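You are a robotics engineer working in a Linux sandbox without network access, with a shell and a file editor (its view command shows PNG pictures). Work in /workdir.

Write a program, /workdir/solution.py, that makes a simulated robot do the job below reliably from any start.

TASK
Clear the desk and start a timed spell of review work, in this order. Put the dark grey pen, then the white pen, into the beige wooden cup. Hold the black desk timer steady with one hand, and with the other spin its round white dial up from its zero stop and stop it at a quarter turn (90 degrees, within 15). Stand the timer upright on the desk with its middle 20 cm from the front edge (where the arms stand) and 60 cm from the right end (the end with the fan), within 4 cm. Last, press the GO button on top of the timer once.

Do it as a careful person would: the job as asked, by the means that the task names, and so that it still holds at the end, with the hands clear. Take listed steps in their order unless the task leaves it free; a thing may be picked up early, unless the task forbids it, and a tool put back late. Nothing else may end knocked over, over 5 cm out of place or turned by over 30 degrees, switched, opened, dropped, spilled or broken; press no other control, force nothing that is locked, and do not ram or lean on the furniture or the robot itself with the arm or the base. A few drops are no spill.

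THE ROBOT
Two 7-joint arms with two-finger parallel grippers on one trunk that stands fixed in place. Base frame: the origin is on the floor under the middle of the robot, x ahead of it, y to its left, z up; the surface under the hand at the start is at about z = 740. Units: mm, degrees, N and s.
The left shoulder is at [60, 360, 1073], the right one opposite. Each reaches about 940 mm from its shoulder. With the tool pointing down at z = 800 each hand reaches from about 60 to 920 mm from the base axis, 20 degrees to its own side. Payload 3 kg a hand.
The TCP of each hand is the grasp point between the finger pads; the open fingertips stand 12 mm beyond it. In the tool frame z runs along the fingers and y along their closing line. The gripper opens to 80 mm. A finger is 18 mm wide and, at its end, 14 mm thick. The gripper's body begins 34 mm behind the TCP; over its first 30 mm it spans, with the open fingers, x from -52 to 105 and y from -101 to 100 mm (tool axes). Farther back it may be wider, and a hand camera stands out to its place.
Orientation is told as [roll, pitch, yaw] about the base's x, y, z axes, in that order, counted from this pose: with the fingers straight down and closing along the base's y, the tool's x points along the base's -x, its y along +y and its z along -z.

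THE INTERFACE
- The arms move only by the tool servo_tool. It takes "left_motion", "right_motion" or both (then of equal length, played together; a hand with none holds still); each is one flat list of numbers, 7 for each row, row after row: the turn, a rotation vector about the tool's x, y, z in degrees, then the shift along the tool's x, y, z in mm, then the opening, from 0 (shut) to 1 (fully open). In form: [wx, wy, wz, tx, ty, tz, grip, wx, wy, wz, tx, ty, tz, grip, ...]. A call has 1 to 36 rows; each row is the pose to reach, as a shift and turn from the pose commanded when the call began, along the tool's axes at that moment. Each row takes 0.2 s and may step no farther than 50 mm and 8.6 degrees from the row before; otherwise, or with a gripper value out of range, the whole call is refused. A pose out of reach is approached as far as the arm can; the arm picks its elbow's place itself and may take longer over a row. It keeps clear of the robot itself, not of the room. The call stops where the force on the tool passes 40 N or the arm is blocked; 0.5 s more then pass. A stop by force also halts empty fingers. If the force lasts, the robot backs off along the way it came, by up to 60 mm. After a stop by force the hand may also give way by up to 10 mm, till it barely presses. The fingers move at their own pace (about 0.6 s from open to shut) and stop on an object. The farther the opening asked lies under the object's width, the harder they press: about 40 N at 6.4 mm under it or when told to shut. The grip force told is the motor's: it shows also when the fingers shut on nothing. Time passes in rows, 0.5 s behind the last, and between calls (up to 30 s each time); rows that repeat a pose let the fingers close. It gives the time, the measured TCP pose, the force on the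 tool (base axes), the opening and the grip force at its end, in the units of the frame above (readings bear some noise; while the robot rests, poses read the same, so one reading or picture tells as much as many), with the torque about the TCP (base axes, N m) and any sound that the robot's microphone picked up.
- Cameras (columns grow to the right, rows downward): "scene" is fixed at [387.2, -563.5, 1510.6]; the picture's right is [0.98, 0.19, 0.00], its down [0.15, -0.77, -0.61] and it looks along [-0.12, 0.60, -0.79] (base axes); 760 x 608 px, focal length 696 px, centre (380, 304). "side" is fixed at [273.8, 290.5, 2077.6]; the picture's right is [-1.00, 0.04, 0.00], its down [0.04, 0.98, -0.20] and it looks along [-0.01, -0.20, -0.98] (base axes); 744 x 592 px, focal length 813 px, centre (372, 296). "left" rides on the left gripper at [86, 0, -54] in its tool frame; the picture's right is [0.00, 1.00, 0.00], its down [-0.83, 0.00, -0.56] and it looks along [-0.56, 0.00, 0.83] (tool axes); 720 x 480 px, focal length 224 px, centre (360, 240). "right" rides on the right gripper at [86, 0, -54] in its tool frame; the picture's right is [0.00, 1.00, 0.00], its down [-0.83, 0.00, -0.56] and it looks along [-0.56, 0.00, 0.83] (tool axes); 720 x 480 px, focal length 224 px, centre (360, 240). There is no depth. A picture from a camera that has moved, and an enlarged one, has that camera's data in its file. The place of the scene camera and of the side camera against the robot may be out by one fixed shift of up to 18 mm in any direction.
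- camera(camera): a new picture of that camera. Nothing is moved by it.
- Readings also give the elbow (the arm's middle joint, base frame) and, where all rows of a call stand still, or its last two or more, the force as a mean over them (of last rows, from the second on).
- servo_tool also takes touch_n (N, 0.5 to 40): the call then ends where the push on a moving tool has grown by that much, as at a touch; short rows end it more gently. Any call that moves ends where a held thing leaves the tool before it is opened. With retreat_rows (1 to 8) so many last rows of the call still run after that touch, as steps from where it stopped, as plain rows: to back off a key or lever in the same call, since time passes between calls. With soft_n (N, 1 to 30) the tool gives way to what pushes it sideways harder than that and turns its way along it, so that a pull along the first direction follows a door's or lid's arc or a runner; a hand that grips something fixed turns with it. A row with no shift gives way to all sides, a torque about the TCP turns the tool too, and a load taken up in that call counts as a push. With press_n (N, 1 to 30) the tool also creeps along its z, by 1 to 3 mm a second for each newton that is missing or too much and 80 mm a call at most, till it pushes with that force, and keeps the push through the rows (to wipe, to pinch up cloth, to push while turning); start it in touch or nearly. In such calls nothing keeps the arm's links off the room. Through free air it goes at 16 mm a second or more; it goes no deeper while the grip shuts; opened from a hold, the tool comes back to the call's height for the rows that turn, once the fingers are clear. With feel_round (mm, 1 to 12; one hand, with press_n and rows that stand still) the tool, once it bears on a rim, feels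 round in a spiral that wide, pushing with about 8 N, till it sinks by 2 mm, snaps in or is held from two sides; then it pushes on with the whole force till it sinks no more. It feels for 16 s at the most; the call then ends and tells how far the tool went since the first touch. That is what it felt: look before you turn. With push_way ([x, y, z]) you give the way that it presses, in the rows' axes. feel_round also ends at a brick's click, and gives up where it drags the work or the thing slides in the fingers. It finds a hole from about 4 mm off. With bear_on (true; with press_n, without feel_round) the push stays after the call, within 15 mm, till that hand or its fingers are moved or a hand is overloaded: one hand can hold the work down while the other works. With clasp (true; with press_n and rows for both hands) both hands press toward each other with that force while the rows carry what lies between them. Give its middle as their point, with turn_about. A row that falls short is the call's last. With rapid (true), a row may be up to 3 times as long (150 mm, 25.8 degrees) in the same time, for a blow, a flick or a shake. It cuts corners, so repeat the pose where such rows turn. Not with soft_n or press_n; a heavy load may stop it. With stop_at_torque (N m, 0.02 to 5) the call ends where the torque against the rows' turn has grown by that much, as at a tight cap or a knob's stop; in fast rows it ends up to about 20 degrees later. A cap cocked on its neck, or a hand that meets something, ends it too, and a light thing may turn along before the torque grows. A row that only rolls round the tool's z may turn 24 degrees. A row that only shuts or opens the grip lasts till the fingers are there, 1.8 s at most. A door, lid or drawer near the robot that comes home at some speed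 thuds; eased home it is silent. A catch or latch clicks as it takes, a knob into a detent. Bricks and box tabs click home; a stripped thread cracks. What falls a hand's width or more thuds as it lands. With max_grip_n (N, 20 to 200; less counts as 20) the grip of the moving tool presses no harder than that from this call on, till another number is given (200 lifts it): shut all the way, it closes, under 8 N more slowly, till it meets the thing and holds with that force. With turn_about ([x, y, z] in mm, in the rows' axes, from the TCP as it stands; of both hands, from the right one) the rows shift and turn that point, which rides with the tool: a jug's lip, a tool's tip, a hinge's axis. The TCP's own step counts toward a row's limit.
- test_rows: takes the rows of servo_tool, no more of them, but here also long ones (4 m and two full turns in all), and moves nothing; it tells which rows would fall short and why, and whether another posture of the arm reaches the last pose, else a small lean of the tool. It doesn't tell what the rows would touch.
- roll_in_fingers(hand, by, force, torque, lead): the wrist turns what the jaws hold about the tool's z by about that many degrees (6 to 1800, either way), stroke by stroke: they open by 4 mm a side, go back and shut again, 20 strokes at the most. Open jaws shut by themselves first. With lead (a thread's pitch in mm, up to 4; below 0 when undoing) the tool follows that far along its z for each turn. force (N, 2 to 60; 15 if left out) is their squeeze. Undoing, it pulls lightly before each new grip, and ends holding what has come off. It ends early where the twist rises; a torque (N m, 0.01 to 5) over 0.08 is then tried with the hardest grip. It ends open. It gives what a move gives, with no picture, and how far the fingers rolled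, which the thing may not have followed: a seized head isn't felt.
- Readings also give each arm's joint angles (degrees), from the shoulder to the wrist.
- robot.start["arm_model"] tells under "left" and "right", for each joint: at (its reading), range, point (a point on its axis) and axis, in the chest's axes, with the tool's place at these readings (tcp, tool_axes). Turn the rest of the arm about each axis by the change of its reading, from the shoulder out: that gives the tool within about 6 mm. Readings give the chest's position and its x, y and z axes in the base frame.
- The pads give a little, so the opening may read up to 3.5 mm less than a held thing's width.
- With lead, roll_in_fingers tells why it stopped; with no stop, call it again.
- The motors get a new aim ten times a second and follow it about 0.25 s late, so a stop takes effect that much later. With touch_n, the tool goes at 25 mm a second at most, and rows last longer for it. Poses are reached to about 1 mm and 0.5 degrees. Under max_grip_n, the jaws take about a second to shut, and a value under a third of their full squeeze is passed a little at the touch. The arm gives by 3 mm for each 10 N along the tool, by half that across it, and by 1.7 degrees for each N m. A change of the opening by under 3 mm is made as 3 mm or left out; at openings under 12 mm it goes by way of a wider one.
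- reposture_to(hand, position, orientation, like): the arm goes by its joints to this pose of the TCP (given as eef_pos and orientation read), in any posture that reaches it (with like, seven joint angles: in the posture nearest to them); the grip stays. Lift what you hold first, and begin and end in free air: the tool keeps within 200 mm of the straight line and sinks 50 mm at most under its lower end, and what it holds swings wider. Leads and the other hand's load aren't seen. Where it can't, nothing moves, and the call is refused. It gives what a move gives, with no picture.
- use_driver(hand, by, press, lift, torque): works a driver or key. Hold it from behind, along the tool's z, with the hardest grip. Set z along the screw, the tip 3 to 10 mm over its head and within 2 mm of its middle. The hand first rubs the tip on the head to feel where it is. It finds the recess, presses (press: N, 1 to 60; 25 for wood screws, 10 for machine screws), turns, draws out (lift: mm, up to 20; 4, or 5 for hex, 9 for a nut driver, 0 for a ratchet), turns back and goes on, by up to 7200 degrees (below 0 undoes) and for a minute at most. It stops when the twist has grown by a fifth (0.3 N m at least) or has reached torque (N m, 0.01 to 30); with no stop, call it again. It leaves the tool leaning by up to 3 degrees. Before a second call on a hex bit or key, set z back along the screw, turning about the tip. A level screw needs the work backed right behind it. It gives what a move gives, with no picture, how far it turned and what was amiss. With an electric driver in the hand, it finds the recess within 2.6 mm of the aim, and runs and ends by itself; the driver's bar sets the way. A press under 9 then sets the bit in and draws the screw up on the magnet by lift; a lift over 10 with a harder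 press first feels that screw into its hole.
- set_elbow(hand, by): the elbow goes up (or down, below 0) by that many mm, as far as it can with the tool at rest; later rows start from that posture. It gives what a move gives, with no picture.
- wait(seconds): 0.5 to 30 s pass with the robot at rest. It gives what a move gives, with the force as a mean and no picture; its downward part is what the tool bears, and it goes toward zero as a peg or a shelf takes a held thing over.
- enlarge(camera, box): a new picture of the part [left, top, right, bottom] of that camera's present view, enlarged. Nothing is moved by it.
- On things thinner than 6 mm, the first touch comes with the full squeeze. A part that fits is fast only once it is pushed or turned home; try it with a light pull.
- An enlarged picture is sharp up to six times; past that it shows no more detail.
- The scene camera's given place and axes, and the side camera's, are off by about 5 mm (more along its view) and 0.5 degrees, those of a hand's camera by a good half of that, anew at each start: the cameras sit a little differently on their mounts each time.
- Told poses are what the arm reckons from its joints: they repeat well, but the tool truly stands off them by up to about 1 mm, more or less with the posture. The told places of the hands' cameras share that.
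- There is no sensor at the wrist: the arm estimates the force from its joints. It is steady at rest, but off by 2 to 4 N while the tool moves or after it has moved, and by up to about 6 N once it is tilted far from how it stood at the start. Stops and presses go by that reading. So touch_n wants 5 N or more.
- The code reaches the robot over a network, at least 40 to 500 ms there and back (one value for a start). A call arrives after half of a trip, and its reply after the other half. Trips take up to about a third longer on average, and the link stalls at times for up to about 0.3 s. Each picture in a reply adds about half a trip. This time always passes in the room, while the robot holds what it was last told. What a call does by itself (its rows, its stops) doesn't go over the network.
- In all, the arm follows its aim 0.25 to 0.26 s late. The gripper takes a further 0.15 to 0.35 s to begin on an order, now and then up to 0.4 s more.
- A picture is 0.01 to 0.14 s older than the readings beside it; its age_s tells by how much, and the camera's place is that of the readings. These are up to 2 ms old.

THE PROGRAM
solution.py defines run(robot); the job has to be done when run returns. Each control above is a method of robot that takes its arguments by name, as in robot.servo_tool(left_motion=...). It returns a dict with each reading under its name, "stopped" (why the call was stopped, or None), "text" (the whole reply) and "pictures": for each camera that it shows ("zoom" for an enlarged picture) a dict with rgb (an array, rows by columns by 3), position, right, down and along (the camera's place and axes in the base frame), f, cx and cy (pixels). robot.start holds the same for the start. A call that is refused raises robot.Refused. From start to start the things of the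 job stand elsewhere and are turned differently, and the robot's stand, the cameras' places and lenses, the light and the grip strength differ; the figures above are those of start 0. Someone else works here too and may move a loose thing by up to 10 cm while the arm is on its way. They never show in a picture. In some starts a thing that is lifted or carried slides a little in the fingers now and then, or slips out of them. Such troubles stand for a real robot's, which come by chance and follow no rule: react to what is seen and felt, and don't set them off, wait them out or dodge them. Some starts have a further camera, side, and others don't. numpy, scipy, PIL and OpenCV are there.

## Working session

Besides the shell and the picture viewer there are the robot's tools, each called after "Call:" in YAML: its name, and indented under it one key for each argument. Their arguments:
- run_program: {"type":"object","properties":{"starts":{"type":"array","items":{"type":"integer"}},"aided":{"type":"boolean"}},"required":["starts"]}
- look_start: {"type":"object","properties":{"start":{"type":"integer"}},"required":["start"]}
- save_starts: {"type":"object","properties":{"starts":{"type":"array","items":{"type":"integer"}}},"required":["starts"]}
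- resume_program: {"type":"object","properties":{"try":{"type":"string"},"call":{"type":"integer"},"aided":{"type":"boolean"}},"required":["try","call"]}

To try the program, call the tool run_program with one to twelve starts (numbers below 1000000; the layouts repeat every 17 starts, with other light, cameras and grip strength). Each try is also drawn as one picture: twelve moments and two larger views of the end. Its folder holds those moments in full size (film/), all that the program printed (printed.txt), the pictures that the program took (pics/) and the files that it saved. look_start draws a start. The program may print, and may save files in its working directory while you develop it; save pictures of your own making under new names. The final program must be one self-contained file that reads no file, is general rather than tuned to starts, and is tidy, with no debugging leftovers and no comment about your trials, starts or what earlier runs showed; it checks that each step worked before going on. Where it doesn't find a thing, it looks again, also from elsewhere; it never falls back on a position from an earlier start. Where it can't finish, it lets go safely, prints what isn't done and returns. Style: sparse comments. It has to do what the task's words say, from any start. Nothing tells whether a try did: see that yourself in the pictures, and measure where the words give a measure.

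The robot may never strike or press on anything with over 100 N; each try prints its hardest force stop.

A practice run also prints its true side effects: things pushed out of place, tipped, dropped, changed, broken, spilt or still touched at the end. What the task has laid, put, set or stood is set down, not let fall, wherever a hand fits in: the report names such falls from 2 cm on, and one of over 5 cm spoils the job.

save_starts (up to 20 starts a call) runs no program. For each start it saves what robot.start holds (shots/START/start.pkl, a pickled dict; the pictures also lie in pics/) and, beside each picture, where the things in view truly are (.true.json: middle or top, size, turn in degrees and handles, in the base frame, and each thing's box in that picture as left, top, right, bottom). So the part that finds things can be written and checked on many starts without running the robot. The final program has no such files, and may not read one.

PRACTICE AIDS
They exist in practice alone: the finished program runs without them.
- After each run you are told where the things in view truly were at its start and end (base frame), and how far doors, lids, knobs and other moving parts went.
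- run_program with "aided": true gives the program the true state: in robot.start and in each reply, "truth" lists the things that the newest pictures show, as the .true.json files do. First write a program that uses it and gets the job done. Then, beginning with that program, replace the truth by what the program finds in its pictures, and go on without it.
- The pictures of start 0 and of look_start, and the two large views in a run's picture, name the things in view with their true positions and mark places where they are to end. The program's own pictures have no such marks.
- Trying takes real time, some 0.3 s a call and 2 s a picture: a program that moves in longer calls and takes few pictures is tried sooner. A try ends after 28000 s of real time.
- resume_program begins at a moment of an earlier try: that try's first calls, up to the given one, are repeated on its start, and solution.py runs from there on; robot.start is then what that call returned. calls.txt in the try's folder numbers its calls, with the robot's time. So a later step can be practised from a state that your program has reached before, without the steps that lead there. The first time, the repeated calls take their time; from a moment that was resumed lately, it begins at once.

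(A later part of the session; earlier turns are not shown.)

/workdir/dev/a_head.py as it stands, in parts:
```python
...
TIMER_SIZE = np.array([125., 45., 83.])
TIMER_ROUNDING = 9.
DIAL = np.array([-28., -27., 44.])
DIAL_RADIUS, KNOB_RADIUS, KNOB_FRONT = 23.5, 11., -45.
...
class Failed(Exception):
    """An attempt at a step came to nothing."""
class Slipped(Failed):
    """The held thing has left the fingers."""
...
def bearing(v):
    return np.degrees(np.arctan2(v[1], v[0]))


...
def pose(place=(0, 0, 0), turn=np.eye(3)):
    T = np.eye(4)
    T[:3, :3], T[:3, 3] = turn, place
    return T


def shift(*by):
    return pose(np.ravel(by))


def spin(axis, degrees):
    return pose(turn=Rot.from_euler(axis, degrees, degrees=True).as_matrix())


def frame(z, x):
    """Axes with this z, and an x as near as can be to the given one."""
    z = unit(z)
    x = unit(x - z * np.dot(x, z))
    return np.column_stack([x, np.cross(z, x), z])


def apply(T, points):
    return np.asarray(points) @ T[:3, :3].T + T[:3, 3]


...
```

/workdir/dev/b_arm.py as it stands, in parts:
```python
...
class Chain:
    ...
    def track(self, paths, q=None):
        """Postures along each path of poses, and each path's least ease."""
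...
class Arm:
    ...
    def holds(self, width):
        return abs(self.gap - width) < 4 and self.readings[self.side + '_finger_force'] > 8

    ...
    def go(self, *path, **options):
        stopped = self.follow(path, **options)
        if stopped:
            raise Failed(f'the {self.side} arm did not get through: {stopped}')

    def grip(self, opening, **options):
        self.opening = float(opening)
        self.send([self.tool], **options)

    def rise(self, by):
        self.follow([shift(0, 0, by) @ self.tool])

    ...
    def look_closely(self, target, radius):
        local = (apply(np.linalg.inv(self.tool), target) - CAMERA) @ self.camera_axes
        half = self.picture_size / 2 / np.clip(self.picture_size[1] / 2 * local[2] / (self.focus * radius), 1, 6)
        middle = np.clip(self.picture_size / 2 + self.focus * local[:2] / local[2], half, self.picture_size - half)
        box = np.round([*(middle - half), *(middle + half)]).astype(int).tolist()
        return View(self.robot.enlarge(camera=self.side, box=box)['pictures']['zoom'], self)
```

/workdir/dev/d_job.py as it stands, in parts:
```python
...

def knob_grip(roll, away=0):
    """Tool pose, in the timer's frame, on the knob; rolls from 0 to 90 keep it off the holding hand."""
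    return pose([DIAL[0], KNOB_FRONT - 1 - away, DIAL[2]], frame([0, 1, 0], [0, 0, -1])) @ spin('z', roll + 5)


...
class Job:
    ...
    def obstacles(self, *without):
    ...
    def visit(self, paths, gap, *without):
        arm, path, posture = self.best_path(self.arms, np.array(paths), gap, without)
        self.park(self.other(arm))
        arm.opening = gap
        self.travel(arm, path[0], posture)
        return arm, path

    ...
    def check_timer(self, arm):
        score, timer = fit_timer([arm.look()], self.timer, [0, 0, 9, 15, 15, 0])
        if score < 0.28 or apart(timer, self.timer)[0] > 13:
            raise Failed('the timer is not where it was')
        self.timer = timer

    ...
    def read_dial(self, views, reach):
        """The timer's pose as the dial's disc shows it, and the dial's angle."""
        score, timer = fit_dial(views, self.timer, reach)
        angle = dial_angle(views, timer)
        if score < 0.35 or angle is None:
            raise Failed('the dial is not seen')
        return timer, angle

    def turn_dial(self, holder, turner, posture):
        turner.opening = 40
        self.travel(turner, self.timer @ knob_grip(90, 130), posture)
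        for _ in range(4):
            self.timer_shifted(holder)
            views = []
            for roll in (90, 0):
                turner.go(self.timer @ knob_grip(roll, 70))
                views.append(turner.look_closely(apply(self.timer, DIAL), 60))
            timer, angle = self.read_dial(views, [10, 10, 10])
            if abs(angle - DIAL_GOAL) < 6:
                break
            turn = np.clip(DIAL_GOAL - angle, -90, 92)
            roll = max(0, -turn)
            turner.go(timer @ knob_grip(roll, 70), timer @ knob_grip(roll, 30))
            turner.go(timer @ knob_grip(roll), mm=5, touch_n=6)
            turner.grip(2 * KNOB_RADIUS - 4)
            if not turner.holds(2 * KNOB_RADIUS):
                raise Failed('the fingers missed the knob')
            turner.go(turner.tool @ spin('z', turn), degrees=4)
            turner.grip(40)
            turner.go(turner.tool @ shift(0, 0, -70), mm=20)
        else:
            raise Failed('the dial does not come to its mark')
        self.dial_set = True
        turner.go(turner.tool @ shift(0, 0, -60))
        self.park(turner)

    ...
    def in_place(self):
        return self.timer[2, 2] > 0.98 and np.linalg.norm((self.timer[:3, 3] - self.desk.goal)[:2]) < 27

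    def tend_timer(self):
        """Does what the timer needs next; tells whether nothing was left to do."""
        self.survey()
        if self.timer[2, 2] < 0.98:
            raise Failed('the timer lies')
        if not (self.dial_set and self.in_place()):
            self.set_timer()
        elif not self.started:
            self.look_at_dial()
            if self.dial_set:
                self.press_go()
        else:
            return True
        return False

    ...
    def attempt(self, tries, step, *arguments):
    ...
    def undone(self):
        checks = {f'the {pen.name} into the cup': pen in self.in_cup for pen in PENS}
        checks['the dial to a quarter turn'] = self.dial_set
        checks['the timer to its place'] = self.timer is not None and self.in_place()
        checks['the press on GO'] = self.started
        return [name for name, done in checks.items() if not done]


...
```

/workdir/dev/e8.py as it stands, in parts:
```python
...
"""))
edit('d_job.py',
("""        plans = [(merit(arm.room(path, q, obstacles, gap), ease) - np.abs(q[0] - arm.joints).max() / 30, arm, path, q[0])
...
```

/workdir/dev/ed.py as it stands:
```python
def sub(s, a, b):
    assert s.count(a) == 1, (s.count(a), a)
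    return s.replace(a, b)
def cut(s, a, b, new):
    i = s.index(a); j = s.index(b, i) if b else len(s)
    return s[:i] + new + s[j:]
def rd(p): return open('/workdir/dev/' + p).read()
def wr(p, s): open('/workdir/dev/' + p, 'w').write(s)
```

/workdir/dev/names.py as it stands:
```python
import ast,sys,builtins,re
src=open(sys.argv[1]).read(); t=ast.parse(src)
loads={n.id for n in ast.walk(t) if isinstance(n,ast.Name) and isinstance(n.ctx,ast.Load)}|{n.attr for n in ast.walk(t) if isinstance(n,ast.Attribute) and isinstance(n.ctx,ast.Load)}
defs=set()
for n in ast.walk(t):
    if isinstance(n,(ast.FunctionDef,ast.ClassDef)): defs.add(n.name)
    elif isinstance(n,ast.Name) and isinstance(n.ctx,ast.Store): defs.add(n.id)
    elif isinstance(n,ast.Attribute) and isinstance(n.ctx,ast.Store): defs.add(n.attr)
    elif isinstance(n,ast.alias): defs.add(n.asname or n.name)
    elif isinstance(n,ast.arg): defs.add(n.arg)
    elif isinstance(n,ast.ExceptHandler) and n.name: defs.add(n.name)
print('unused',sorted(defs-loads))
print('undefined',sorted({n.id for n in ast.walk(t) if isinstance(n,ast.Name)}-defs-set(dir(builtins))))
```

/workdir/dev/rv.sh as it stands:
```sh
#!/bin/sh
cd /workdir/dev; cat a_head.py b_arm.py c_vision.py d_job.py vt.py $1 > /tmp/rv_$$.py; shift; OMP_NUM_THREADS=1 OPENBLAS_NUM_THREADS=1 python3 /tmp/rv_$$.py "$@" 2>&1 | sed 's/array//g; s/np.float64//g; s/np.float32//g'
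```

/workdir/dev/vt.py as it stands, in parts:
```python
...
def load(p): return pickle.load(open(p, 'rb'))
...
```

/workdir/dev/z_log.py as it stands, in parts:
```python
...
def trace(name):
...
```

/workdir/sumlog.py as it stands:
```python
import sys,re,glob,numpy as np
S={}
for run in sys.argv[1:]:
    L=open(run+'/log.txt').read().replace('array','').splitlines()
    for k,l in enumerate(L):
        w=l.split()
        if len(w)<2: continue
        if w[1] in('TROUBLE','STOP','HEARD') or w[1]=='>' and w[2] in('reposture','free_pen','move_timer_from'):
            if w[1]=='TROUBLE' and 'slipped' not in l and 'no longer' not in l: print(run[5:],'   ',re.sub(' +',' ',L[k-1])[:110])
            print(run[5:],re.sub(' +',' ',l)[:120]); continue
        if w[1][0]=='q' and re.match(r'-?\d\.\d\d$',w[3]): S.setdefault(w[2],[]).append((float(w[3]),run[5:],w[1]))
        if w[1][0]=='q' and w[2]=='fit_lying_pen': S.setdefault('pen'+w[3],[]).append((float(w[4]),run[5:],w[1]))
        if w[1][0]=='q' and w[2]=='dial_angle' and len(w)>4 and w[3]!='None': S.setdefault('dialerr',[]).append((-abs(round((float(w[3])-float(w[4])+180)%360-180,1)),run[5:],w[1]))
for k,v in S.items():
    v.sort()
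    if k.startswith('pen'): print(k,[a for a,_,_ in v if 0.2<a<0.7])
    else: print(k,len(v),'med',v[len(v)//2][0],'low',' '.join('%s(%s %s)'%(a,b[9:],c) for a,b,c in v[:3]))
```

```bash
cd /workdir; python3 sumlog.py runs/025_start116 | cut -c1-160; ls runs | tr '\n' ' '; echo; grep -il 'slip\|left the tool' runs/00*/printed.txt runs/01[0-3]*/printed.txt runs/00*/log.txt runs/01[0-3]*/log.txt 2>/dev/null; grep -h -i 'carry.*slip\|timer.*slip\|slip.*timer\|timer is no longer\|timer lies' runs/*/printed.txt runs/*/log.txt | cut -c1-200 | head -20
```

```text
025_start116 236.8 HEARD click 10
find_timer 5 med 0.51 low 0.5(116 q27) 0.51(116 q15) 0.51(116 q2)
find_cup 5 med 0.47 low 0.45(116 q27) 0.46(116 q42) 0.47(116 q48)
pen135.0 []
pen122.0 [0.42]
fit_held_pen 6 med 0.62 low 0.38(116 q9) 0.45(116 q20) 0.52(116 q19)
fit_cup 8 med 0.43 low 0.31(116 q12) 0.33(116 q24) 0.34(116 q23)
fit_pen_in_cup 2 med 0.5 low 0.29(116 q13) 0.5(116 q25)
fit_timer 6 med 0.73 low 0.52(116 q46) 0.54(116 q45) 0.69(116 q43)
fit_held_timer 6 med 0.83 low 0.74(116 q31) 0.79(116 q32) 0.8(116 q36)
fit_dial 3 med 0.72 low 0.66(116 q38) 0.72(116 q35) 0.77(116 q44)
dialerr 3 med -1.2 low -2.7(116 q44) -1.2(116 q38) -1.0(116 q35)
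002_start0 003_start0 004_start0 005_start0 005_start2 006_start0 007_start1 007_start2 007_start3 008_start0 008_start4 008_start5 009_start5 009_start6 009_start7 009_start8 010_start10 010_start11 010_start22 010_start25 010_start9 011_start9 013_start12 013_start13 013_start14 013_start15 013_start16 013_start23 014_start0 015_start1 015_start2 015_start3 015_start4 015_start5 015_start6 016_start10 016_start11 016_start25 016_start7 016_start8 016_start9 017_start12 017_start4 018_start13 018_start14 018_start15 018_start16 018_start4 019_start4 020_start4 021_start100 021_start101 021_start102 021_start103 021_start104 021_start105 021_start106 021_start13 022_start106 023_start106 024_start107 024_start108 024_start109 024_start110 024_start111 024_start112 024_start113 024_start114 024_start115 024_start116 025_start116 
runs/003_start0/printed.txt
runs/004_start0/printed.txt
runs/005_start0/printed.txt
runs/008_start0/printed.txt
runs/008_start5/printed.txt
runs/009_start5/printed.txt
runs/009_start6/printed.txt
runs/009_start8/printed.txt
runs/010_start11/printed.txt
runs/013_start16/printed.txt
runs/008_start0/log.txt
runs/008_start5/log.txt
runs/009_start5/log.txt
runs/009_start6/log.txt
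runs/009_start8/log.txt
runs/010_start11/log.txt
runs/013_start16/log.txt
158.6 tend_timer it slipped out of the fingers
169.7 tend_timer the timer lies
179.6 tend_timer the timer lies
189.5 tend_timer the timer lies
199.1 tend_timer the timer lies
208.8 tend_timer the timer lies
218.4 tend_timer the timer lies
139.0 tend_timer it slipped out of the fingers
204.8 tend_timer it slipped out of the fingers
236.6 tend_timer it slipped out of the fingers
158.6 TROUBLE tend_timer it slipped out of the fingers [array([523.3,  61.5, 893.2]), array([ 455.8, -419.6, 1028.8])] [39.2, 39.8]
169.7 TROUBLE tend_timer the timer lies [array([ 320.4,  299.7, 1149.8]), array([ 319.9, -379.2, 1149.8])] [80.1, 79.8]
179.6 TROUBLE tend_timer the timer lies [array([ 319.7,  299.7, 1149.8]), array([ 319.7, -380.1, 1150.1])] [80.1, 79.8]
189.5 TROUBLE tend_timer the timer lies [array([ 319.8,  299.9, 1150.1]), array([ 319.7, -380. , 1150.6])] [80.1, 79.8]
199.1 TROUBLE tend_timer the timer lies [array([ 320.4,  300.6, 1150.1]), array([ 319.9, -380. , 1149.9])] [80.1, 79.8]
208.8 TROUBLE tend_timer the timer lies [array([ 320.3,  300.3, 1150. ]), array([ 319.8, -379.7, 1150.1])] [80.1, 79.8]
218.4 TROUBLE tend_timer the timer lies [array([ 319.6,  299.8, 1149.7]), array([ 319.5, -379.3, 1150.4])] [80.1, 79.8]
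139.0 TROUBLE tend_timer it slipped out of the fingers [array([523.5, 162. , 857.4]), array([ 252. , -640.7, 1140.2])] [39.1, 79.9]
204.8 TROUBLE tend_timer it slipped out of the fingers [array([406.2, -21.3, 848.6]), array([ 250.2, -640.4, 1138.1])] [39.0, 79.8]
236.6 TROUBLE tend_timer it slipped out of the fingers [array([400.2, -30.1, 848.6]), array([ 250.3, -640.7, 1139.7])] [39.0, 79.8]
```

```bash
cd /workdir; for r in 008_start0 008_start5 009_start5 009_start6 009_start8 010_start11 013_start16; do echo == $r; grep -i -B3 -A2 'TROUBLE.*slip' runs/$r/log.txt | cut -c1-170; done
```

```text
== 008_start0
4.7 survey timer [316.   10.  740.3] up [-0. -0.  1.] front [ 1.  -0.2 -0. ] dial 0.0 cup [ 432. -277.  740.] [array([450., 327., 744.]), array([446., -96., 745.])]
17.1 heldpen left [0. 0. 0.] 0 0 6.9 [ 11.  30.  -0. 128. -14.  50. -10.]
18.8 TROUBLE put_in_cup it slipped out of the fingers [array([484.4, 305. , 811.9]), array([ 251.3, -639.7, 1141.1])] [0.0, 80.0]
28.2 survey timer [316.   10.  740.3] up [-0. -0.  1.] front [ 1.  -0.2 -0. ] dial 0.0 cup [ 432. -277.  740.] [array([450., 327., 744.]), array([446., -96., 745.])]
41.1 heldpen left [-0.  0.  0.] 0 0 6.9 [ 10.  30.   1. 128. -15.  51.  -9.]
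43.4 heldpen left [-0.3  0.3  0.1] 0 0 6.9 [  9.  16.   2. 130. -13.  62. -13.]
45.5 TROUBLE put_in_cup it slipped out of the fingers [array([526.7, 154.6, 873.6]), array([ 251. , -640.2, 1138.5])] [0.0, 80.0]
55.3 survey timer [316.   10.  740.3] up [-0. -0.  1.] front [ 1.  -0.2 -0. ] dial 0.0 cup [ 432. -277.  740.] [array([446., -96., 745.])]
61.2 in cup [[97.0, 466.0, -45.0], [29.0, 530.0, 53.0]] [738.0, 750.0]
== 008_start5
5.0 survey timer [509.   81.  740.3] up [-0. -0.  1.] front [-0.7 -0.7 -0. ] dial 0.0 cup [ 446. -281.  740.] [array([547., 253., 744.]), array([385.,  31., 745.])]
17.3 heldpen left [ 0. -0.  0.] 0 0 7.0 [  6.  28.   0. 135.  83.  27.  36.]
19.4 heldpen left [ 0.4 -0.   0.2] 0 0 7.0 [  8.  11.  -3. 142.  66.  31.  55.]
24.3 TROUBLE put_in_cup it slipped out of the fingers [array([569.6, -98.4, 947.9]), array([ 250.9, -639.8, 1140.5])] [0.0, 80.1]
34.0 survey timer [509.   81.  740.3] up [-0. -0.  1.] front [-0.7 -0.7 -0. ] dial 0.0 cup [ 446. -281.  740.] [array([385.,  31., 745.])]
40.3 in cup [[55.0, 190.0, -45.0], [149.0, 182.0, 53.0]] [738.0, 750.0]
== 009_start5
136.7 dial 0.0 (array([-0.2,  0. ,  1.2]), array([ 1. , -0.7, -1.6])) [  43.   45.  -35.  118.   96.  114. -152.]
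154.4 dial 90.1 (array([-0.2,  0. ,  1.2]), array([ 1. , -0.7, -1.6])) [  42.   44.  -34.  118.   95.  113. -152.]
158.6 STOP right [ 455.8 -419.6 1028.8] [-3.3, 0.6, 0.8] {} stopped in row 9 (left hand): the held thing left the tool; the comman [  56.   16.  -89.  130.   51.  105. -1
158.6 TROUBLE tend_timer it slipped out of the fingers [array([523.3,  61.5, 893.2]), array([ 455.8, -419.6, 1028.8])] [39.2, 39.8]
169.7 survey timer [491.9  24.4 776. ] up [ 0.5 -0.8 -0. ] front [-0.2 -0.1 -1. ] dial 89.4 cup [ 446. -281.  740.] []
169.7 TROUBLE tend_timer the timer lies [array([ 320.4,  299.7, 1149.8]), array([ 319.9, -379.2, 1149.8])] [80.1, 79.8]
== 009_start6
122.0 survey timer [519.  -61.  740.3] up [-0. -0.  1.] front [ 1.  -0.1 -0. ] dial 0.0 cup [ 458. -176.  740.] []
135.0 heldtimer left [523.  -26.  803.4] [-0.3 -0.1  0.5] [-0.1 -0.5 -0.2] 44.8 [-85. -59. 117. 115.  91.  62.  66.]
139.0 STOP left [523.5 162.  857.4] [-0.9, -0.8, -0.5] {} stopped in row 18 (left hand): the held thing left the tool; the comma [-95. -52. 108. 120.  61.  79.  -1.]
139.0 TROUBLE tend_timer it slipped out of the fingers [array([523.5, 162. , 857.4]), array([ 252. , -640.7, 1140.2])] [39.1, 79.9]
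147.9 survey timer [477.  120.  740.3] up [-0. -0.  1.] front [ 0.5 -0.9 -0. ] dial 0.1 cup [ 458. -176.  740.] []
160.7 heldtimer left [507.6 136.9 802.7] [-0.   0.2 -0.3] [-0.2  0.5  0.7] 44.8 [-102.  -44.  124.  123.   61.   64.   11.]
== 009_start8
19.8 heldpen left [0. 0. 0.] 0 0 7.0 [ 19.  29. -17. 133.  18.  51.  -4.]
22.7 heldpen left [0.2 0.4 0.3] 0 0 7.0 [ 21.  14. -20. 135.  11.  62.   2.]
28.5 STOP left [ 465.2 -228.6  973.8] [-0.8, -1.4, 1.3] {} stopped in row 22 (left hand): the held thing left the tool; the comma [ 28.  40.  23.  84.  34.  65. -90.]
28.5 TROUBLE put_in_cup it slipped out of the fingers [array([ 465.2, -228.6,  973.8]), array([ 250.8, -640.2, 1140. ])] [0.0, 80.0]
40.5 survey timer [ 375.  -127.   740.3] up [-0. -0.  1.] front [ 1.  -0.2 -0. ] dial 0.0 cup [ 429. -288.  740.] [array([ 489., -278.,  744.]), array([349.,  25., 745.])
53.6 STOP right [ 496.6 -318.6  754.7] [0.9, -0.6, -2.6] {'touch_n': 5} stopped in row 8 (right hand): the force on the tool changed by as muc [ -2.  27.   2. 137.  55.  
--
184.4 survey timer [ 375.  -127.   740.3] up [-0. -0.  1.] front [ 1.  -0.2 -0. ] dial 0.0 cup [ 429. -288.  740.] []
201.8 heldtimer left [380.4 -92.7 803.5] [-0.2  0.2  0.2] [ 0.1 -0.8 -0.1] 44.9 [  69.   28.  -12.  128.   64.   21. -100.]
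204.8 STOP left [406.2 -21.3 848.6] [-2.9, 0.3, -0.4] {} stopped in row 8 (left hand): the held thing left the tool; the comman [  63.   17.  -16.  135.   51.   31. -114.
204.8 TROUBLE tend_timer it slipped out of the fingers [array([406.2, -21.3, 848.6]), array([ 250.2, -640.4, 1138.1])] [39.0, 79.8]
217.2 survey timer [385.  -87.  740.3] up [-0. -0.  1.] front [ 1.  -0.2 -0. ] dial 0.1 cup [ 429. -288.  740.] []
234.2 heldtimer left [391.9 -52.8 803. ] [-0.1 -0.  -0.8] [ 0.1 -0.1  0.3] 44.9 [ 29.  26.  22. 135.  37.  10.  91.]
236.6 STOP left [400.2 -30.1 848.6] [1.0, -1.0, 1.6] {} stopped in row 5 (left hand): the held thing left the tool; the comman [ 26.  17.  22. 138.  36.  20.  86.]
236.6 TROUBLE tend_timer it slipped out of the fingers [array([400.2, -30.1, 848.6]), array([ 250.3, -640.7, 1139.7])] [39.0, 79.8]
248.2 survey timer [386.  -80.  740.3] up [-0. -0.  1.] front [ 1.  -0.2 -0. ] dial 0.1 cup [ 429. -288.  740.] []
265.6 heldtimer left [392.3 -45.7 803.6] [ 0.1  0.1 -0. ] [ 0.  -0.2 -0.2] 44.8 [ 29.  25.  22. 136.  40.  10.  89.]
== 010_start11
19.0 STOP left [429.2 362.9 755.2] [0.2, -0.6, -0.5] {'touch_n': 5} stopped in row 8 (left hand): the force on the tool changed by as much [ -4.  24.  -2. 142.  31.  42. 
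21.0 heldpen left [0. 0. 0.] 0 0 7.1 [ -4.  23.  -2. 142.  31.  42.  13.]
23.1 STOP left [429.5 363.4 856.7] [1.4, -1.8, -2.1] {} stopped in row 7 (left hand): the held thing left the tool; the comman [ -3.   6.  -5. 146.  24.  54.  21.]
23.1 TROUBLE put_in_cup it slipped out of the fingers [array([429.5, 363.4, 856.7]), array([ 249.7, -640.1, 1139.6])] [0.0, 80.0]
32.3 survey timer [423.  127.  740.3] up [-0. -0.  1.] front [ 0.9 -0.4 -0. ] dial 0.0 cup [ 357. -344.  740.] [array([434., 364., 744.]), array([325., -96., 745.])]
42.3 STOP left [463.3 392.4 755.3] [-0.2, -0.8, -1.4] {'touch_n': 5} stopped in row 9 (left hand): the force on the tool passed its limit a [ -4.  27.  -5. 134.  26.  47.
== 013_start16
75.3 heldpen right [ 0. -0.  0.] 1 0 8.8 [  8.  34. -11. 122.  32.  54.  15.]
77.5 heldpen right [ 0.8 -0.3 -0.4] 1 0 8.8 [  9.  20. -13. 125.  26.  62.  21.]
80.9 STOP right [ 464.6 -160.6  935.3] [0.0, -1.4, 1.1] {} stopped in row 14 (right hand): the held thing left the tool; the comm [  9.   4.   4. 137.  45.  62. -62.]
80.9 TROUBLE put_in_cup it slipped out of the fingers [array([ 339.1,  720.2, 1139.9]), array([ 464.6, -160.6,  935.3])] [80.1, 0.0]
90.9 survey timer [541.    1.  740.3] up [-0. -0.  1.] front [ 0.8 -0.6 -0. ] dial 0.0 cup [381. -61. 740.] [array([ 426., -167.,  745.])]
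106.0 heldpen left [ 0. -0.  0.] 3 0 8.8 [26. 54. 26. 91. -8. 48. 63.]
```

```bash
cd /workdir/dev; cat > e9.py <<'EOF'
from ed import *
s=open('d_job.py').read()
s=sub(s,'''    def turn_dial(self, holder, turner, posture):
''','''    def grip_knob(self, arm, timer, roll):
        arm.go(timer @ knob_grip(roll, 70), timer @ knob_grip(roll, 30))
        arm.go(timer @ knob_grip(roll), mm=5, touch_n=6)
        arm.grip(2 * KNOB_RADIUS - 4)
        if not arm.holds(2 * KNOB_RADIUS):
            raise Failed('the fingers missed the knob')

    def right_timer(self):
        """A timer that has fallen on its back is tipped up by its knob, over its lower back edge."""
        if self.timer[2, 1] > -0.98:
            raise Failed('the timer lies so that it cannot be taken')
        edge = shift(0, TIMER_SIZE[1] / 2 - TIMER_ROUNDING, TIMER_ROUNDING)
        tips = np.array([edge @ spin('x', angle) @ np.linalg.inv(edge) for angle in range(0, 81, 16)])
        arm, _ = self.visit([[self.timer @ knob_grip(175, 70), *self.timer @ tips @ knob_grip(175),
                              self.timer @ tips[-1] @ knob_grip(175, 50)]], 40, 'timer')
        self.check_timer(arm)
        timer = self.read_dial([arm.look_closely(apply(self.timer, DIAL), 60)], [6, 0, 6])[0]
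        self.grip_knob(arm, timer, 175)
        arm.go(*timer @ tips @ knob_grip(175), mm=8, degrees=4)
        arm.grip(40)
        arm.go(arm.tool @ shift(0, 0, -50), mm=20)
        arm.rise(150)

    def turn_dial(self, holder, turner, posture):
''')
s=sub(s,'''            roll = max(0, -turn)
            turner.go(timer @ knob_grip(roll, 70), timer @ knob_grip(roll, 30))
            turner.go(timer @ knob_grip(roll), mm=5, touch_n=6)
            turner.grip(2 * KNOB_RADIUS - 4)
            if not turner.holds(2 * KNOB_RADIUS):
                raise Failed('the fingers missed the knob')
''','''            self.grip_knob(turner, timer, max(0, -turn))
''')
s=sub(s,'''            raise Failed('the timer lies')
        if not (self.dial_set and self.in_place()):
''','''            self.right_timer()
        elif not (self.dial_set and self.in_place()):
''')
open('d_job.py','w').write(s)
EOF
python3 e9.py
cat > z_drop.py <<'EOF'
trace('right_timer')
_turn = Job.turn_dial; DROPPED = []
def dropping(job, holder, turner, posture):
    if not DROPPED:
        DROPPED.append(1); holder.grip(76); holder.load = None
        raise Slipped('dropped for the test')
    return _turn(job, holder, turner, posture)
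Job.turn_dial = dropping
def run(robot):
    job = Job(robot)
    job.attempt(8, job.tend_timer)
    print(job.undone())
EOF
tail -12 z_log.py; sh build.sh a_head.py b_arm.py c_vision.py d_job.py z_log.py z_drop.py; python3 names.py ../solution.py
```

```text
_follow = Arm.follow
def follow(arm, path, **k):
    r = _follow(arm, path, **k)
    fr = sys._getframe(1)
    if fr.f_code.co_name == 'go': fr = fr.f_back
    if r: log('SHORT', fr.f_code.co_name, arm.side, r[:48], 'touch', k.get('touch_n'), 'mm', k.get('mm'), 'left %.1f' % apart(arm.tool, path[-1])[0], np.array(arm.readings[arm.side + '_force']), arm.joints.round())
    other = JOB[0].other(arm)
    gap = nearest(JOB[0].body(arm), JOB[0].body(other))
    if gap < 60 and fr.f_code.co_name not in ('turn_dial',): log('NEAR', fr.f_code.co_name, round(gap))
    if arm.elbow(arm.joints)[2] < 1150: log('ELBOW', fr.f_code.co_name, arm.side, arm.elbow(arm.joints).round(), arm.joints.round())
    return r
Arm.follow = follow
unused ['_', '__getattr__', 'caller', 'crest', 'foreign', 'run', 'time', 'told', 'whole']
undefined []
```

Call:
run_program:
  starts: [0]
  aided: true

```text
start 0: the program ran to its end; ended at 120 s after 95 calls; force stops 0; side effects: timer tipped; picture: runs/026_start0/film.png
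truly, at the start (base frame, mm): pen middle [450.0, 327.0, 744.0], turned 147.0 degrees; wooden pen cup middle [432.0, -277.0, 782.0], turned 150.0 degrees; pen middle [446.0, -96.0, 745.0], turned 91.0 degrees; desk timer middle [316.0, 10.0, 782.0], turned 78.0 degrees; timer dial middle [338.0, -23.0, 784.0], turned to 0.0 degrees (shut 0.0, open 300.0); desk front strip top [420.0, 250.0, 740.0], turned -90.0 degrees; timer start button middle [322.0, 39.0, 823.0], slid to -0.0 (shut 0.0, open 2.0); rubber stamp middle [670.0, -380.0, 779.0], turned -85.0 degrees; right arrow key middle [724.0, 260.0, 746.0], slid to -0.0 (shut 0.0, open 1.0); right shift key middle [743.0, 261.0, 747.0], slid to -0.0 (shut 0.0, open 1.0); up arrow key middle [741.0, 283.0, 747.0], slid to -0.0 (shut 0.0, open 1.0); ink pad middle [804.0, -380.0, 746.0], turned -90.0 degrees; note sheet middle [702.0, 369.0, 749.0], its own corners [[685.0, 261.0, 743.0], [803.0, 326.0, 752.0], [719.0, 477.0, 752.0], [602.0, 411.0, 741.0]], 100% lying open; highlighter middle [855.0, -140.0, 749.0], turned -75.0 degrees; booklet middle [693.0, 382.0, 747.0], its own corners [[689.0, 256.0, 743.0], [696.0, 260.0, 745.0], [584.0, 438.0, 740.0], [578.0, 434.0, 740.0]], 52% lying open; enter key middle [762.0, 268.0, 748.0], slid to -0.0 (shut 0.0, open 1.0)
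truly, at the end (base frame, mm): pen middle [450.0, 327.0, 744.0], turned 147.0 degrees; wooden pen cup middle [432.0, -277.0, 782.0], turned 150.0 degrees; pen middle [446.0, -96.0, 745.0], turned 91.0 degrees; desk timer middle [457.0, 88.0, 762.0], turned 40.0 degrees; timer dial middle [434.0, 72.0, 791.0], turned to 0.0 degrees (shut 0.0, open 300.0); desk front strip top [420.0, 250.0, 740.0], turned -90.0 degrees; timer start button middle [453.0, 140.0, 762.0], slid to -0.0 (shut 0.0, open 2.0); rubber stamp middle [670.0, -380.0, 779.0], turned -85.0 degrees
truly, parts that move: timer dial turns from 0 (shut) to 300 (open) degrees: 0 at the start, 0 to 0 on the way, 0 at the end; timer start button slides from 0 (shut) to 2 (open) mm: -0 at the start, -0 to -0 on the way, -0 at the end; right arrow key slides from 0 (shut) to 1 (open) mm: -0 at the start, -0 to -0 on the way, -0 at the end; right shift key slides from 0 (shut) to 1 (open) mm: -0 at the start, -0 to -0 on the way, -0 at the end; up arrow key slides from 0 (shut) to 1 (open) mm: -0 at the start, -0 to -0 on the way, -0 at the end; enter key slides from 0 (shut) to 1 (open) mm: -0 at the start, -0 to -0 on the way, -0 at the end; left mouse button slides from 0 (shut) to 1 (open) mm: -0 at the start, -0 to -0 on the way, -0 at the end; right mouse button slides from 0 (shut) to 1 (open) mm: -0 at the start, -0 to -0 on the way, -0 at the end
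Setback: dropped for the test.
Setback: no hand gets there.
Setback: no hand gets there.
Setback: no hand gets there.
Setback: no hand gets there.
Setback: no hand gets there.
Setback: no hand gets there.
Setback: no hand gets there.
['the dark grey pen into the cup', 'the white pen into the cup', 'the dial to a quarter turn', 'the timer to its place', 'the press on GO']
```

```bash
cd /workdir; grep -v 'fit_lying\|find_cl\|find_cup' runs/026_start0/log.txt | cut -c1-150 | head -40; ls runs/026_start0/q* | tail -12; cat dev/vt.py | head -40; sed -n 1,12p dev/v29.py
```

```text
0.0 > tend_timer
4.3 q1 camera_error [-0.3  3.5 -1.1]
4.3 q2 camera_error [ 3.   0.9 -5.3]
4.3 q2 find_desk (np.float64(288.0), np.float64(-652.0))
4.3 q2 find_timer 0.70 [313.7   9.  740. ] 78 up 1.0 [ 0.   0.   0.4 -1.5  2.1 -0.3]
4.3 > take_timer left  
15.8 q5 fit_timer 0.65 [0.9 0.2] [ 0.   0.   0.2 -2.3  1.8 -0.3]
17.7 q6 fit_timer 0.66 [0.3 0.1] [ 0.   0.   0.1 -2.1  1.5 -0.3]
20.9 q7 fit_timer 0.53 [0.7 0.3] [ 0.   0.   0.4 -2.7  1.4 -0.3]
22.9 q8 fit_held_timer 0.62 [1.4 0.8] [-0.5  0.5 -0.2 -3.   1.1  0.3]
22.9 > carry left 
29.2 q9 fit_held_timer 0.68 [1.9 1. ] [-0.   0.8 -0.  -2.4  0.7 -0.3]
31.9 TROUBLE tend_timer dropped for the test [array([490.8,  99.9, 812.3]), array([ 340.9, -720.1, 1140.9])] [75.8, 80.0] [array([-22.,  32.,  49., 13
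31.9 > let_go
38.5 > tend_timer
44.5 q11 find_timer 0.73 [481.9  56.6 762.5] 40 up -0.0 [-0.   0.2 -0.  -1.5 -0.5  1.7]
44.5 > right_timer
44.5 TROUBLE right_timer no hand gets there [array([ 430.7,  220.9, 1150.3]), array([ 419.2, -260. , 1119.1])] [79.8, 80.0] [array([-34., -42.,  42., 
44.5 > let_go
52.2 > tend_timer
55.9 q15 find_timer 0.73 [481.8  56.  762.5] 41 up -0.0 [-0.  -0.1 -0.  -1.9 -0.5  1.3]
55.9 > right_timer
55.9 TROUBLE right_timer no hand gets there [array([ 400.3,  349.7, 1160.4]), array([ 390.5, -420. , 1160.9])] [79.8, 80.0] [array([-36., -46.,  28., 
55.9 > let_go
63.6 > tend_timer
66.6 q19 find_timer 0.71 [482.   55.9 762.5] 40 up -0.0 [-0.   0.  -0.  -1.8 -0.5  1.1]
66.6 > right_timer
66.6 TROUBLE right_timer no hand gets there [array([ 370. ,  270.7, 1130.2]), array([ 370.4, -349.9, 1129.7])] [79.8, 80.0] [array([-29., -54.,  34., 
66.6 > let_go
75.0 > tend_timer
78.5 q24 find_timer 0.71 [481.9  56.3 762.5] 40 up -0.0 [-0.   0.2 -0.  -1.7 -0.5  1.5]
78.5 > right_timer
78.5 TROUBLE right_timer no hand gets there [array([ 430.5,  219.2, 1149.9]), array([ 419.2, -260.1, 1120.1])] [79.8, 80.0] [array([-34., -43.,  43., 
78.5 > let_go
86.2 > tend_timer
90.1 q28 find_timer 0.72 [482.   55.9 762.5] 40 up -0.0 [-0.   0.  -0.  -1.8 -0.5  1.1]
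90.1 > right_timer
90.1 TROUBLE right_timer no hand gets there [array([ 399.5,  350.1, 1159.9]), array([ 389.7, -420. , 1160.9])] [79.8, 80.0] [array([-36., -47.,  28., 
90.1 > let_go
98.3 > tend_timer
runs/026_start0/q028_look_over_desk.pkl
runs/026_start0/q029_find_pens.pkl
runs/026_start0/q030_find_pens.pkl
runs/026_start0/q031_find_pens.pkl
runs/026_start0/q032_look_over_desk.pkl
runs/026_start0/q033_look_over_desk.pkl
runs/026_start0/q034_find_pens.pkl
runs/026_start0/q035_find_pens.pkl
runs/026_start0/q036_look_over_desk.pkl
runs/026_start0/q037_look_over_desk.pkl
runs/026_start0/q038_find_pens.pkl
runs/026_start0/q039_find_pens.pkl
# offline harness
import pickle, glob, sys, time, types, os
np.set_printoptions(precision=1, suppress=True, linewidth=170)
sys.path.insert(0, '/workdir'); from mont import mont
def load(p): return pickle.load(open(p, 'rb'))
RUNS = sorted(r for r in glob.glob('/workdir/runs/*') if glob.glob(r + '/p*_survey.pkl'))
def files(run, name): return sorted(glob.glob(f'{run}/p*_{name}.pkl'))
CAL = {}
def fake(d, run=None):
    white, err = CAL.get((run, d['side']), (np.median(d['rgb'][130:250, 250:470].reshape(-1, 3), axis=0), np.zeros(3)))
    return View(d, types.SimpleNamespace(tool=d['tool'], gap=d['gap'], white=white, camera_error=err))
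def calibrate(run):
    for f in files(run, 'survey')[:2]:
        d = load(f); CAL.pop((run, d['side']), None)
        CAL[run, d['side']] = np.median(d['rgb'][130:250, 250:470].reshape(-1, 3), axis=0), camera_error(fake(d))
def true_timer(K):
    t = K['desk timer']; c = np.array(t['centre'])
    z = -unit(K['timer start button']['axis']); y = unit(K['timer dial']['axis'])
    return pose(c - z * 41.7, frame(z, np.cross(y, z)))
def draw(view, im, outline, T, col=(255, 0, 0), k=1, o=(0, 0)):
    p, n = outline(apply(np.linalg.inv(T), view.place))
    for u in (view.project(apply(T, p)) + 0.5 - o) * k:
        if abs(u).max() < 5000: cv2.circle(im, (int(u[0]), int(u[1])), 1, col, -1)
def true_pen(K,pen):
    t=K['pen%d'%pen.length]; return np.array(t['centre']),heading(t['yaw']),t['foot_top_z'][1]<755
def pen_err(c,a,tc,ta): return np.array([(c-tc)@ta,(c-tc)@np.cross(UP,ta),(bearing(a)-bearing(ta)+90)%180-90])
def Q(run, n): 
    d = load(glob.glob(f'/workdir/runs/{run}/q{n:03d}_*.pkl')[0]); return d, qview(d)
def qview(d):
    return View(d, types.SimpleNamespace(tool=d['tool'], gap=d['gap'], white=d['white'] if d['white'] is not None else np.median(d['rgb'][130:250, 250:470], axis=(0, 1)), camera_error=d['error']))
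out={135.:[],122.:[]}
for run in sorted(glob.glob('/workdir/runs/0[12]*')):
    fs=sorted(glob.glob(run+'/q*'))
    for a,b in zip(fs,fs[1:]):
        if a.endswith('take_pen.pkl') and b.endswith('pen_shifted.pkl'):
            d=load(a); e=load(b); pen=GREY_PEN if 'grey' in e['load'][0] else WHITE_PEN; v=qview(d)
            if apart(d['tool'],e['tool'])[0]<90 or apart(d['tool'],e['tool'])[0]>110: continue
            sc=[fit_held_pen(v,pen._replace(length=pen.length+x),e['load'][1],False)[0] for x in range(-4,9,1)]
            out[pen.length].append((int(np.argmax(sc))-4,round(float(max(sc)-sc[4]),2),round(float(d['error'][2]),1),round(float(d['error'][0]),1),'c' if e['load'][1][0,3]<0 else 't'))
for k in out:
    print(k); print(sorted(o[0] for o in out[k] if o[4]=='c'), sorted(o[0] for o in out[k] if o[4]=='t'))
    a=np.array([o[:4] for o in out[k]]); print('gain',a[:,1].mean().round(2),'corr',np.corrcoef(a.T)[0].round(2))
```

```bash
cd /workdir/dev; cat > e10.py <<'EOF'
from ed import *
s=open('d_job.py').read()
s=sub(s,'''def knob_grip(roll, away=0):
    """Tool pose, in the timer's frame, on the knob; rolls from 0 to 90 keep it off the holding hand."""
    return pose([DIAL[0], KNOB_FRONT - 1 - away, DIAL[2]], frame([0, 1, 0], [0, 0, -1])) @ spin('z', roll + 5)
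''','''def knob_grip(roll, away=0, lean=0):
    """Tool pose, in the timer's frame, on the knob; rolls from 0 to 90 keep it off the holding hand."""
    knob = pose([DIAL[0], KNOB_FRONT + 5, DIAL[2]], frame([0, 1, 0], [0, 0, -1]))
    return knob @ spin('y', lean) @ spin('z', roll + 5) @ shift(0, 0, -6 - away)
''')
a=s.index('    def grip_knob'); b=s.index('    def turn_dial')
s=s[:a]+'''    def grip_knob(self, arm, tool):
        arm.go(tool @ shift(0, 0, -70), tool @ shift(0, 0, -30))
        arm.go(tool, mm=5, touch_n=6)
        arm.grip(2 * KNOB_RADIUS - 4)
        if not arm.holds(2 * KNOB_RADIUS):
            raise Failed('the fingers missed the knob')

    def right_timer(self):
        """A timer that has fallen on its back is tipped up by its knob, over its lower back edge."""
        if self.timer[2, 1] > -0.98:
            raise Failed('the timer lies so that it cannot be taken')
        edge = shift(0, TIMER_SIZE[1] / 2 - TIMER_ROUNDING, TIMER_ROUNDING)
        tips = np.array([edge @ spin('x', angle) @ np.linalg.inv(edge) for angle in range(0, 81, 16)])
        arm, path = self.visit([[self.timer @ knob_grip(roll, 70, lean), *self.timer @ tips @ knob_grip(roll, 0, lean)]
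                                for roll in (-25, -5, 15, 155, 175, 195) for lean in (15, 28, 40)], 40, 'timer')
        grip = np.linalg.inv(self.timer) @ path[1]
        self.check_timer(arm)
        timer = self.read_dial([arm.look_closely(apply(self.timer, DIAL), 60)], [6, 0, 6])[0]
        self.grip_knob(arm, timer @ grip)
        arm.go(*timer @ tips @ grip, mm=8, degrees=4)
        arm.grip(40)
        arm.go(arm.tool @ shift(0, 0, -70), mm=20)
        arm.rise(100)

'''+s[b:]
s=sub(s,"self.grip_knob(turner, timer, max(0, -turn))","self.grip_knob(turner, timer @ knob_grip(max(0, -turn)))")
open('d_job.py','w').write(s)
EOF
python3 e10.py
cat > v34.py <<'EOF'
print(knob_grip(90,70)); print(knob_grip(175,0,40))
st=load('/workdir/shots/0/start.pkl')
class R: start=st
job=Job(R()); d=load(glob.glob('/workdir/runs/026_start0/q031*')[0])
job.clutter=d['clutter']; job.cup=d['cup']; base=d['timer']
edge = shift(0, TIMER_SIZE[1] / 2 - TIMER_ROUNDING, TIMER_ROUNDING)
tips = np.array([edge @ spin('x', angle) @ np.linalg.inv(edge) for angle in range(0, 81, 16)])
opts=[(roll,lean) for roll in (-25, -5, 15, 155, 175, 195) for lean in (15, 28, 40)]
for yaw in range(0,360,30):
    T=shift(base[:3,3])@spin('z',yaw)@shift(-base[:3,3])@base; job.timer=T
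    paths=np.array([[T @ knob_grip(roll, 70, lean), *T @ tips @ knob_grip(roll, 0, lean)] for roll,lean in opts])
    ok=[]
    for arm in job.arms:
        for o,path,q,ease in zip(opts,paths,*arm.chain.track(paths)):
            room=arm.room(path,q,job.obstacles('timer'),40)
            if ease>=6 and room>=6: ok.append((arm.side[0],*o,int(ease),int(room)))
    print(round(bearing(T[:3,0])),len(ok),sorted(ok,key=lambda o:-min(o[3],25)-min(o[4],25))[:4])
EOF
sh rv.sh v34.py
```

```text
[[  -1.     0.1    0.   -28. ]
 [   0.     0.     1.  -116. ]
 [   0.1    1.     0.    44. ]
 [   0.     0.     0.     1. ]]
[[ -0.    1.    0.  -28. ]
 [  0.6   0.    0.8 -44.6]
 [  0.8   0.   -0.6  47.9]
 [  0.    0.    0.    1. ]]
40 13 [('r', -25, 40, 43, 24), ('r', 15, 40, 43, 24), ('r', -5, 40, 43, 22), ('r', 155, 15, 22, 20)]
70 7 [('r', -25, 40, 34, 24), ('r', 15, 40, 34, 24), ('r', -5, 40, 34, 22), ('r', 195, 40, 15, 25)]
100 6 [('l', -25, 40, 25, 18), ('l', -5, 40, 25, 15), ('l', 15, 40, 25, 15), ('r', -25, 40, 18, 18)]
130 7 [('l', -25, 40, 40, 24), ('l', 15, 40, 40, 24), ('l', -5, 40, 40, 22), ('l', 155, 40, 14, 33)]
160 8 [('l', -25, 40, 37, 24), ('l', 15, 40, 37, 24), ('l', -5, 40, 37, 22), ('r', 155, 40, 19, 33)]
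-170 14 [('r', 155, 28, 25, 34), ('r', 155, 40, 33, 33), ('r', 175, 28, 25, 42), ('r', 175, 40, 33, 32)]
-140 10 [('r', 155, 28, 42, 34), ('r', 155, 40, 44, 33), ('r', 175, 15, 40, 26), ('r', 175, 28, 42, 42)]
-110 6 [('r', 155, 28, 37, 34), ('r', 175, 15, 37, 26), ('r', 175, 28, 37, 38), ('r', 195, 28, 37, 34)]
-80 12 [('l', 155, 28, 18, 34), ('l', 175, 28, 18, 42), ('l', 195, 28, 18, 34), ('l', 175, 15, 17, 26)]
-50 9 [('l', 155, 28, 32, 34), ('l', 155, 40, 33, 33), ('l', 175, 15, 32, 26), ('l', 175, 28, 32, 42)]
-20 9 [('l', 155, 28, 31, 34), ('l', 155, 40, 32, 33), ('l', 175, 15, 31, 26), ('l', 175, 28, 31, 42)]
10 13 [('r', -25, 40, 27, 24), ('r', 15, 40, 27, 24), ('l', 155, 28, 22, 34), ('l', 175, 28, 22, 42)]
```

```bash
cd /workdir/dev; sh build.sh a_head.py b_arm.py c_vision.py d_job.py z_log.py z_drop.py; python3 names.py ../solution.py
```

```text
unused ['_', '__getattr__', 'caller', 'crest', 'foreign', 'run', 'time', 'told', 'whole']
undefined []
```

Call:
run_program:
  starts: [0,5]
  aided: true

```text
start 0: the program ran to its end; ended at 340 s after 191 calls; force stops 0; side effects: none; picture: runs/027_start0/film.png
truly, at the start (base frame, mm): pen middle [450.0, 327.0, 744.0], turned 147.0 degrees; wooden pen cup middle [432.0, -277.0, 782.0], turned 150.0 degrees; pen middle [446.0, -96.0, 745.0], turned 91.0 degrees; desk timer middle [316.0, 10.0, 782.0], turned 78.0 degrees; timer dial middle [338.0, -23.0, 784.0], turned to 0.0 degrees (shut 0.0, open 300.0); desk front strip top [420.0, 250.0, 740.0], turned -90.0 degrees; timer start button middle [322.0, 39.0, 823.0], slid to -0.0 (shut 0.0, open 2.0); rubber stamp middle [670.0, -380.0, 779.0], turned -85.0 degrees; right arrow key middle [724.0, 260.0, 746.0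], slid to -0.0 (shut 0.0, open 1.0); right shift key middle [743.0, 261.0, 747.0], slid to -0.0 (shut 0.0, open 1.0); up arrow key middle [741.0, 283.0, 747.0], slid to -0.0 (shut 0.0, open 1.0); ink pad middle [804.0, -380.0, 746.0], turned -90.0 degrees; note sheet middle [702.0, 369.0, 749.0], its own corners [[685.0, 261.0, 743.0], [803.0, 326.0, 752.0], [719.0, 477.0, 752.0], [602.0, 411.0, 741.0]], 100% lying open; highlighter middle [855.0, -140.0, 749.0], turned -75.0 degrees; booklet middle [693.0, 382.0, 747.0], its own corners [[689.0, 256.0, 743.0], [696.0, 260.0, 745.0], [584.0, 438.0, 740.0], [578.0, 434.0, 740.0]], 52% lying open; enter key middle [762.0, 268.0, 748.0], slid to -0.0 (shut 0.0, open 1.0)
truly, at the end (base frame, mm): pen middle [450.0, 327.0, 744.0], turned 147.0 degrees; wooden pen cup middle [432.0, -277.0, 782.0], turned 150.0 degrees; pen middle [446.0, -96.0, 745.0], turned 91.0 degrees; desk timer middle [507.0, -50.0, 782.0], turned -71.0 degrees; timer dial middle [471.0, -33.0, 784.0], turned to 89.8 degrees (shut 0.0, open 300.0); desk front strip top [420.0, 250.0, 740.0], turned -90.0 degrees; timer start button middle [517.0, -79.0, 823.0], slid to -0.0 (shut 0.0, open 2.0)
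truly, parts that move: timer dial turns from 0 (shut) to 300 (open) degrees: 0 at the start, 0 to 89.9 on the way, 89.8 at the end; timer start button slides from 0 (shut) to 2 (open) mm: -0 at the start, -0 to 1.3 on the way, -0 at the end; right arrow key slides from 0 (shut) to 1 (open) mm: -0 at the start, -0 to -0 on the way, -0 at the end; right shift key slides from 0 (shut) to 1 (open) mm: -0 at the start, -0 to -0 on the way, -0 at the end; up arrow key slides from 0 (shut) to 1 (open) mm: -0 at the start, -0 to -0 on the way, -0 at the end; enter key slides from 0 (shut) to 1 (open) mm: -0 at the start, -0 to -0 on the way, -0 at the end; left mouse button slides from 0 (shut) to 1 (open) mm: -0 at the start, -0 to -0 on the way, -0 at the end; right mouse button slides from 0 (shut) to 1 (open) mm: -0 at the start, -0 to -0 on the way, -0 at the end
Setback: dropped for the test.
Setback: the timer is not where it was.
Setback: the timer is not where it was.
['the dark grey pen into the cup', 'the white pen into the cup']

start 5: the program ran to its end; ended at 155 s after 90 calls; force stops 0; side effects: none; picture: runs/027_start5/film.png
truly, at the start (base frame, mm): pen middle [547.0, 253.0, 744.0], turned 109.0 degrees; wooden pen cup middle [446.0, -281.0, 782.0], turned -171.0 degrees; pen middle [385.0, 31.0, 745.0], turned -139.0 degrees; desk timer middle [509.0, 81.0, 782.0], turned -43.0 degrees; timer dial middle [469.0, 79.0, 784.0], turned to 0.0 degrees (shut 0.0, open 300.0); desk front strip top [420.0, 250.0, 740.0], turned -90.0 degrees; timer start button middle [531.0, 61.0, 823.0], slid to -0.0 (shut 0.0, open 2.0); rubber stamp middle [670.0, -380.0, 779.0], turned -85.0 degrees; right arrow key middle [724.0,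 260.0, 746.0], slid to -0.0 (shut 0.0, open 1.0); right shift key middle [743.0, 261.0, 747.0], slid to -0.0 (shut 0.0, open 1.0); up arrow key middle [741.0, 283.0, 747.0], slid to -0.0 (shut 0.0, open 1.0); note sheet middle [702.0, 369.0, 749.0], its own corners [[685.0, 261.0, 743.0], [803.0, 326.0, 752.0], [719.0, 477.0, 752.0], [602.0, 411.0, 741.0]], 100% lying open; enter key middle [762.0, 268.0, 748.0], slid to -0.0 (shut 0.0, open 1.0); quote key middle [759.0, 294.0, 748.0], slid to -0.0 (shut 0.0, open 1.0); highlighter middle [855.0, -140.0, 749.0], turned -75.0 degrees; booklet middle [693.0, 382.0, 747.0], its own corners [[689.0, 256.0, 743.0], [696.0, 260.0, 745.0], [584.0, 438.0, 740.0], [578.0, 434.0, 740.0]], 52% lying open
truly, at the end (base frame, mm): pen middle [547.0, 253.0, 744.0], turned 109.0 degrees; wooden pen cup middle [446.0, -281.0, 782.0], turned -171.0 degrees; pen middle [385.0, 31.0, 745.0], turned -139.0 degrees; desk timer middle [489.0, -49.0, 782.0], turned 70.0 degrees; timer dial middle [505.0, -85.0, 784.0], turned to 89.2 degrees (shut 0.0, open 300.0); desk front strip top [420.0, 250.0, 740.0], turned -90.0 degrees; timer start button middle [499.0, -21.0, 823.0], slid to -0.0 (shut 0.0, open 2.0); rubber stamp middle [670.0, -380.0, 779.0], turned -85.0 degrees
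truly, parts that move: timer dial turns from 0 (shut) to 300 (open) degrees: 0 at the start, 0 to 89.2 on the way, 89.2 at the end; timer start button slides from 0 (shut) to 2 (open) mm: -0 at the start, -0 to 1 on the way, -0 at the end; right arrow key slides from 0 (shut) to 1 (open) mm: -0 at the start, -0 to -0 on the way, -0 at the end; right shift key slides from 0 (shut) to 1 (open) mm: -0 at the start, -0 to -0 on the way, -0 at the end; up arrow key slides from 0 (shut) to 1 (open) mm: -0 at the start, -0 to -0 on the way, -0 at the end; enter key slides from 0 (shut) to 1 (open) mm: -0 at the start, -0 to -0 on the way, -0 at the end; quote key slides from 0 (shut) to 1 (open) mm: -0 at the start, -0 to -0 on the way, -0 at the end; hash key slides from 0 (shut) to 1 (open) mm: -0 at the start, -0 to -0 on the way, -0 at the end
Setback: dropped for the test.
['the dark grey pen into the cup', 'the white pen into the cup']
```

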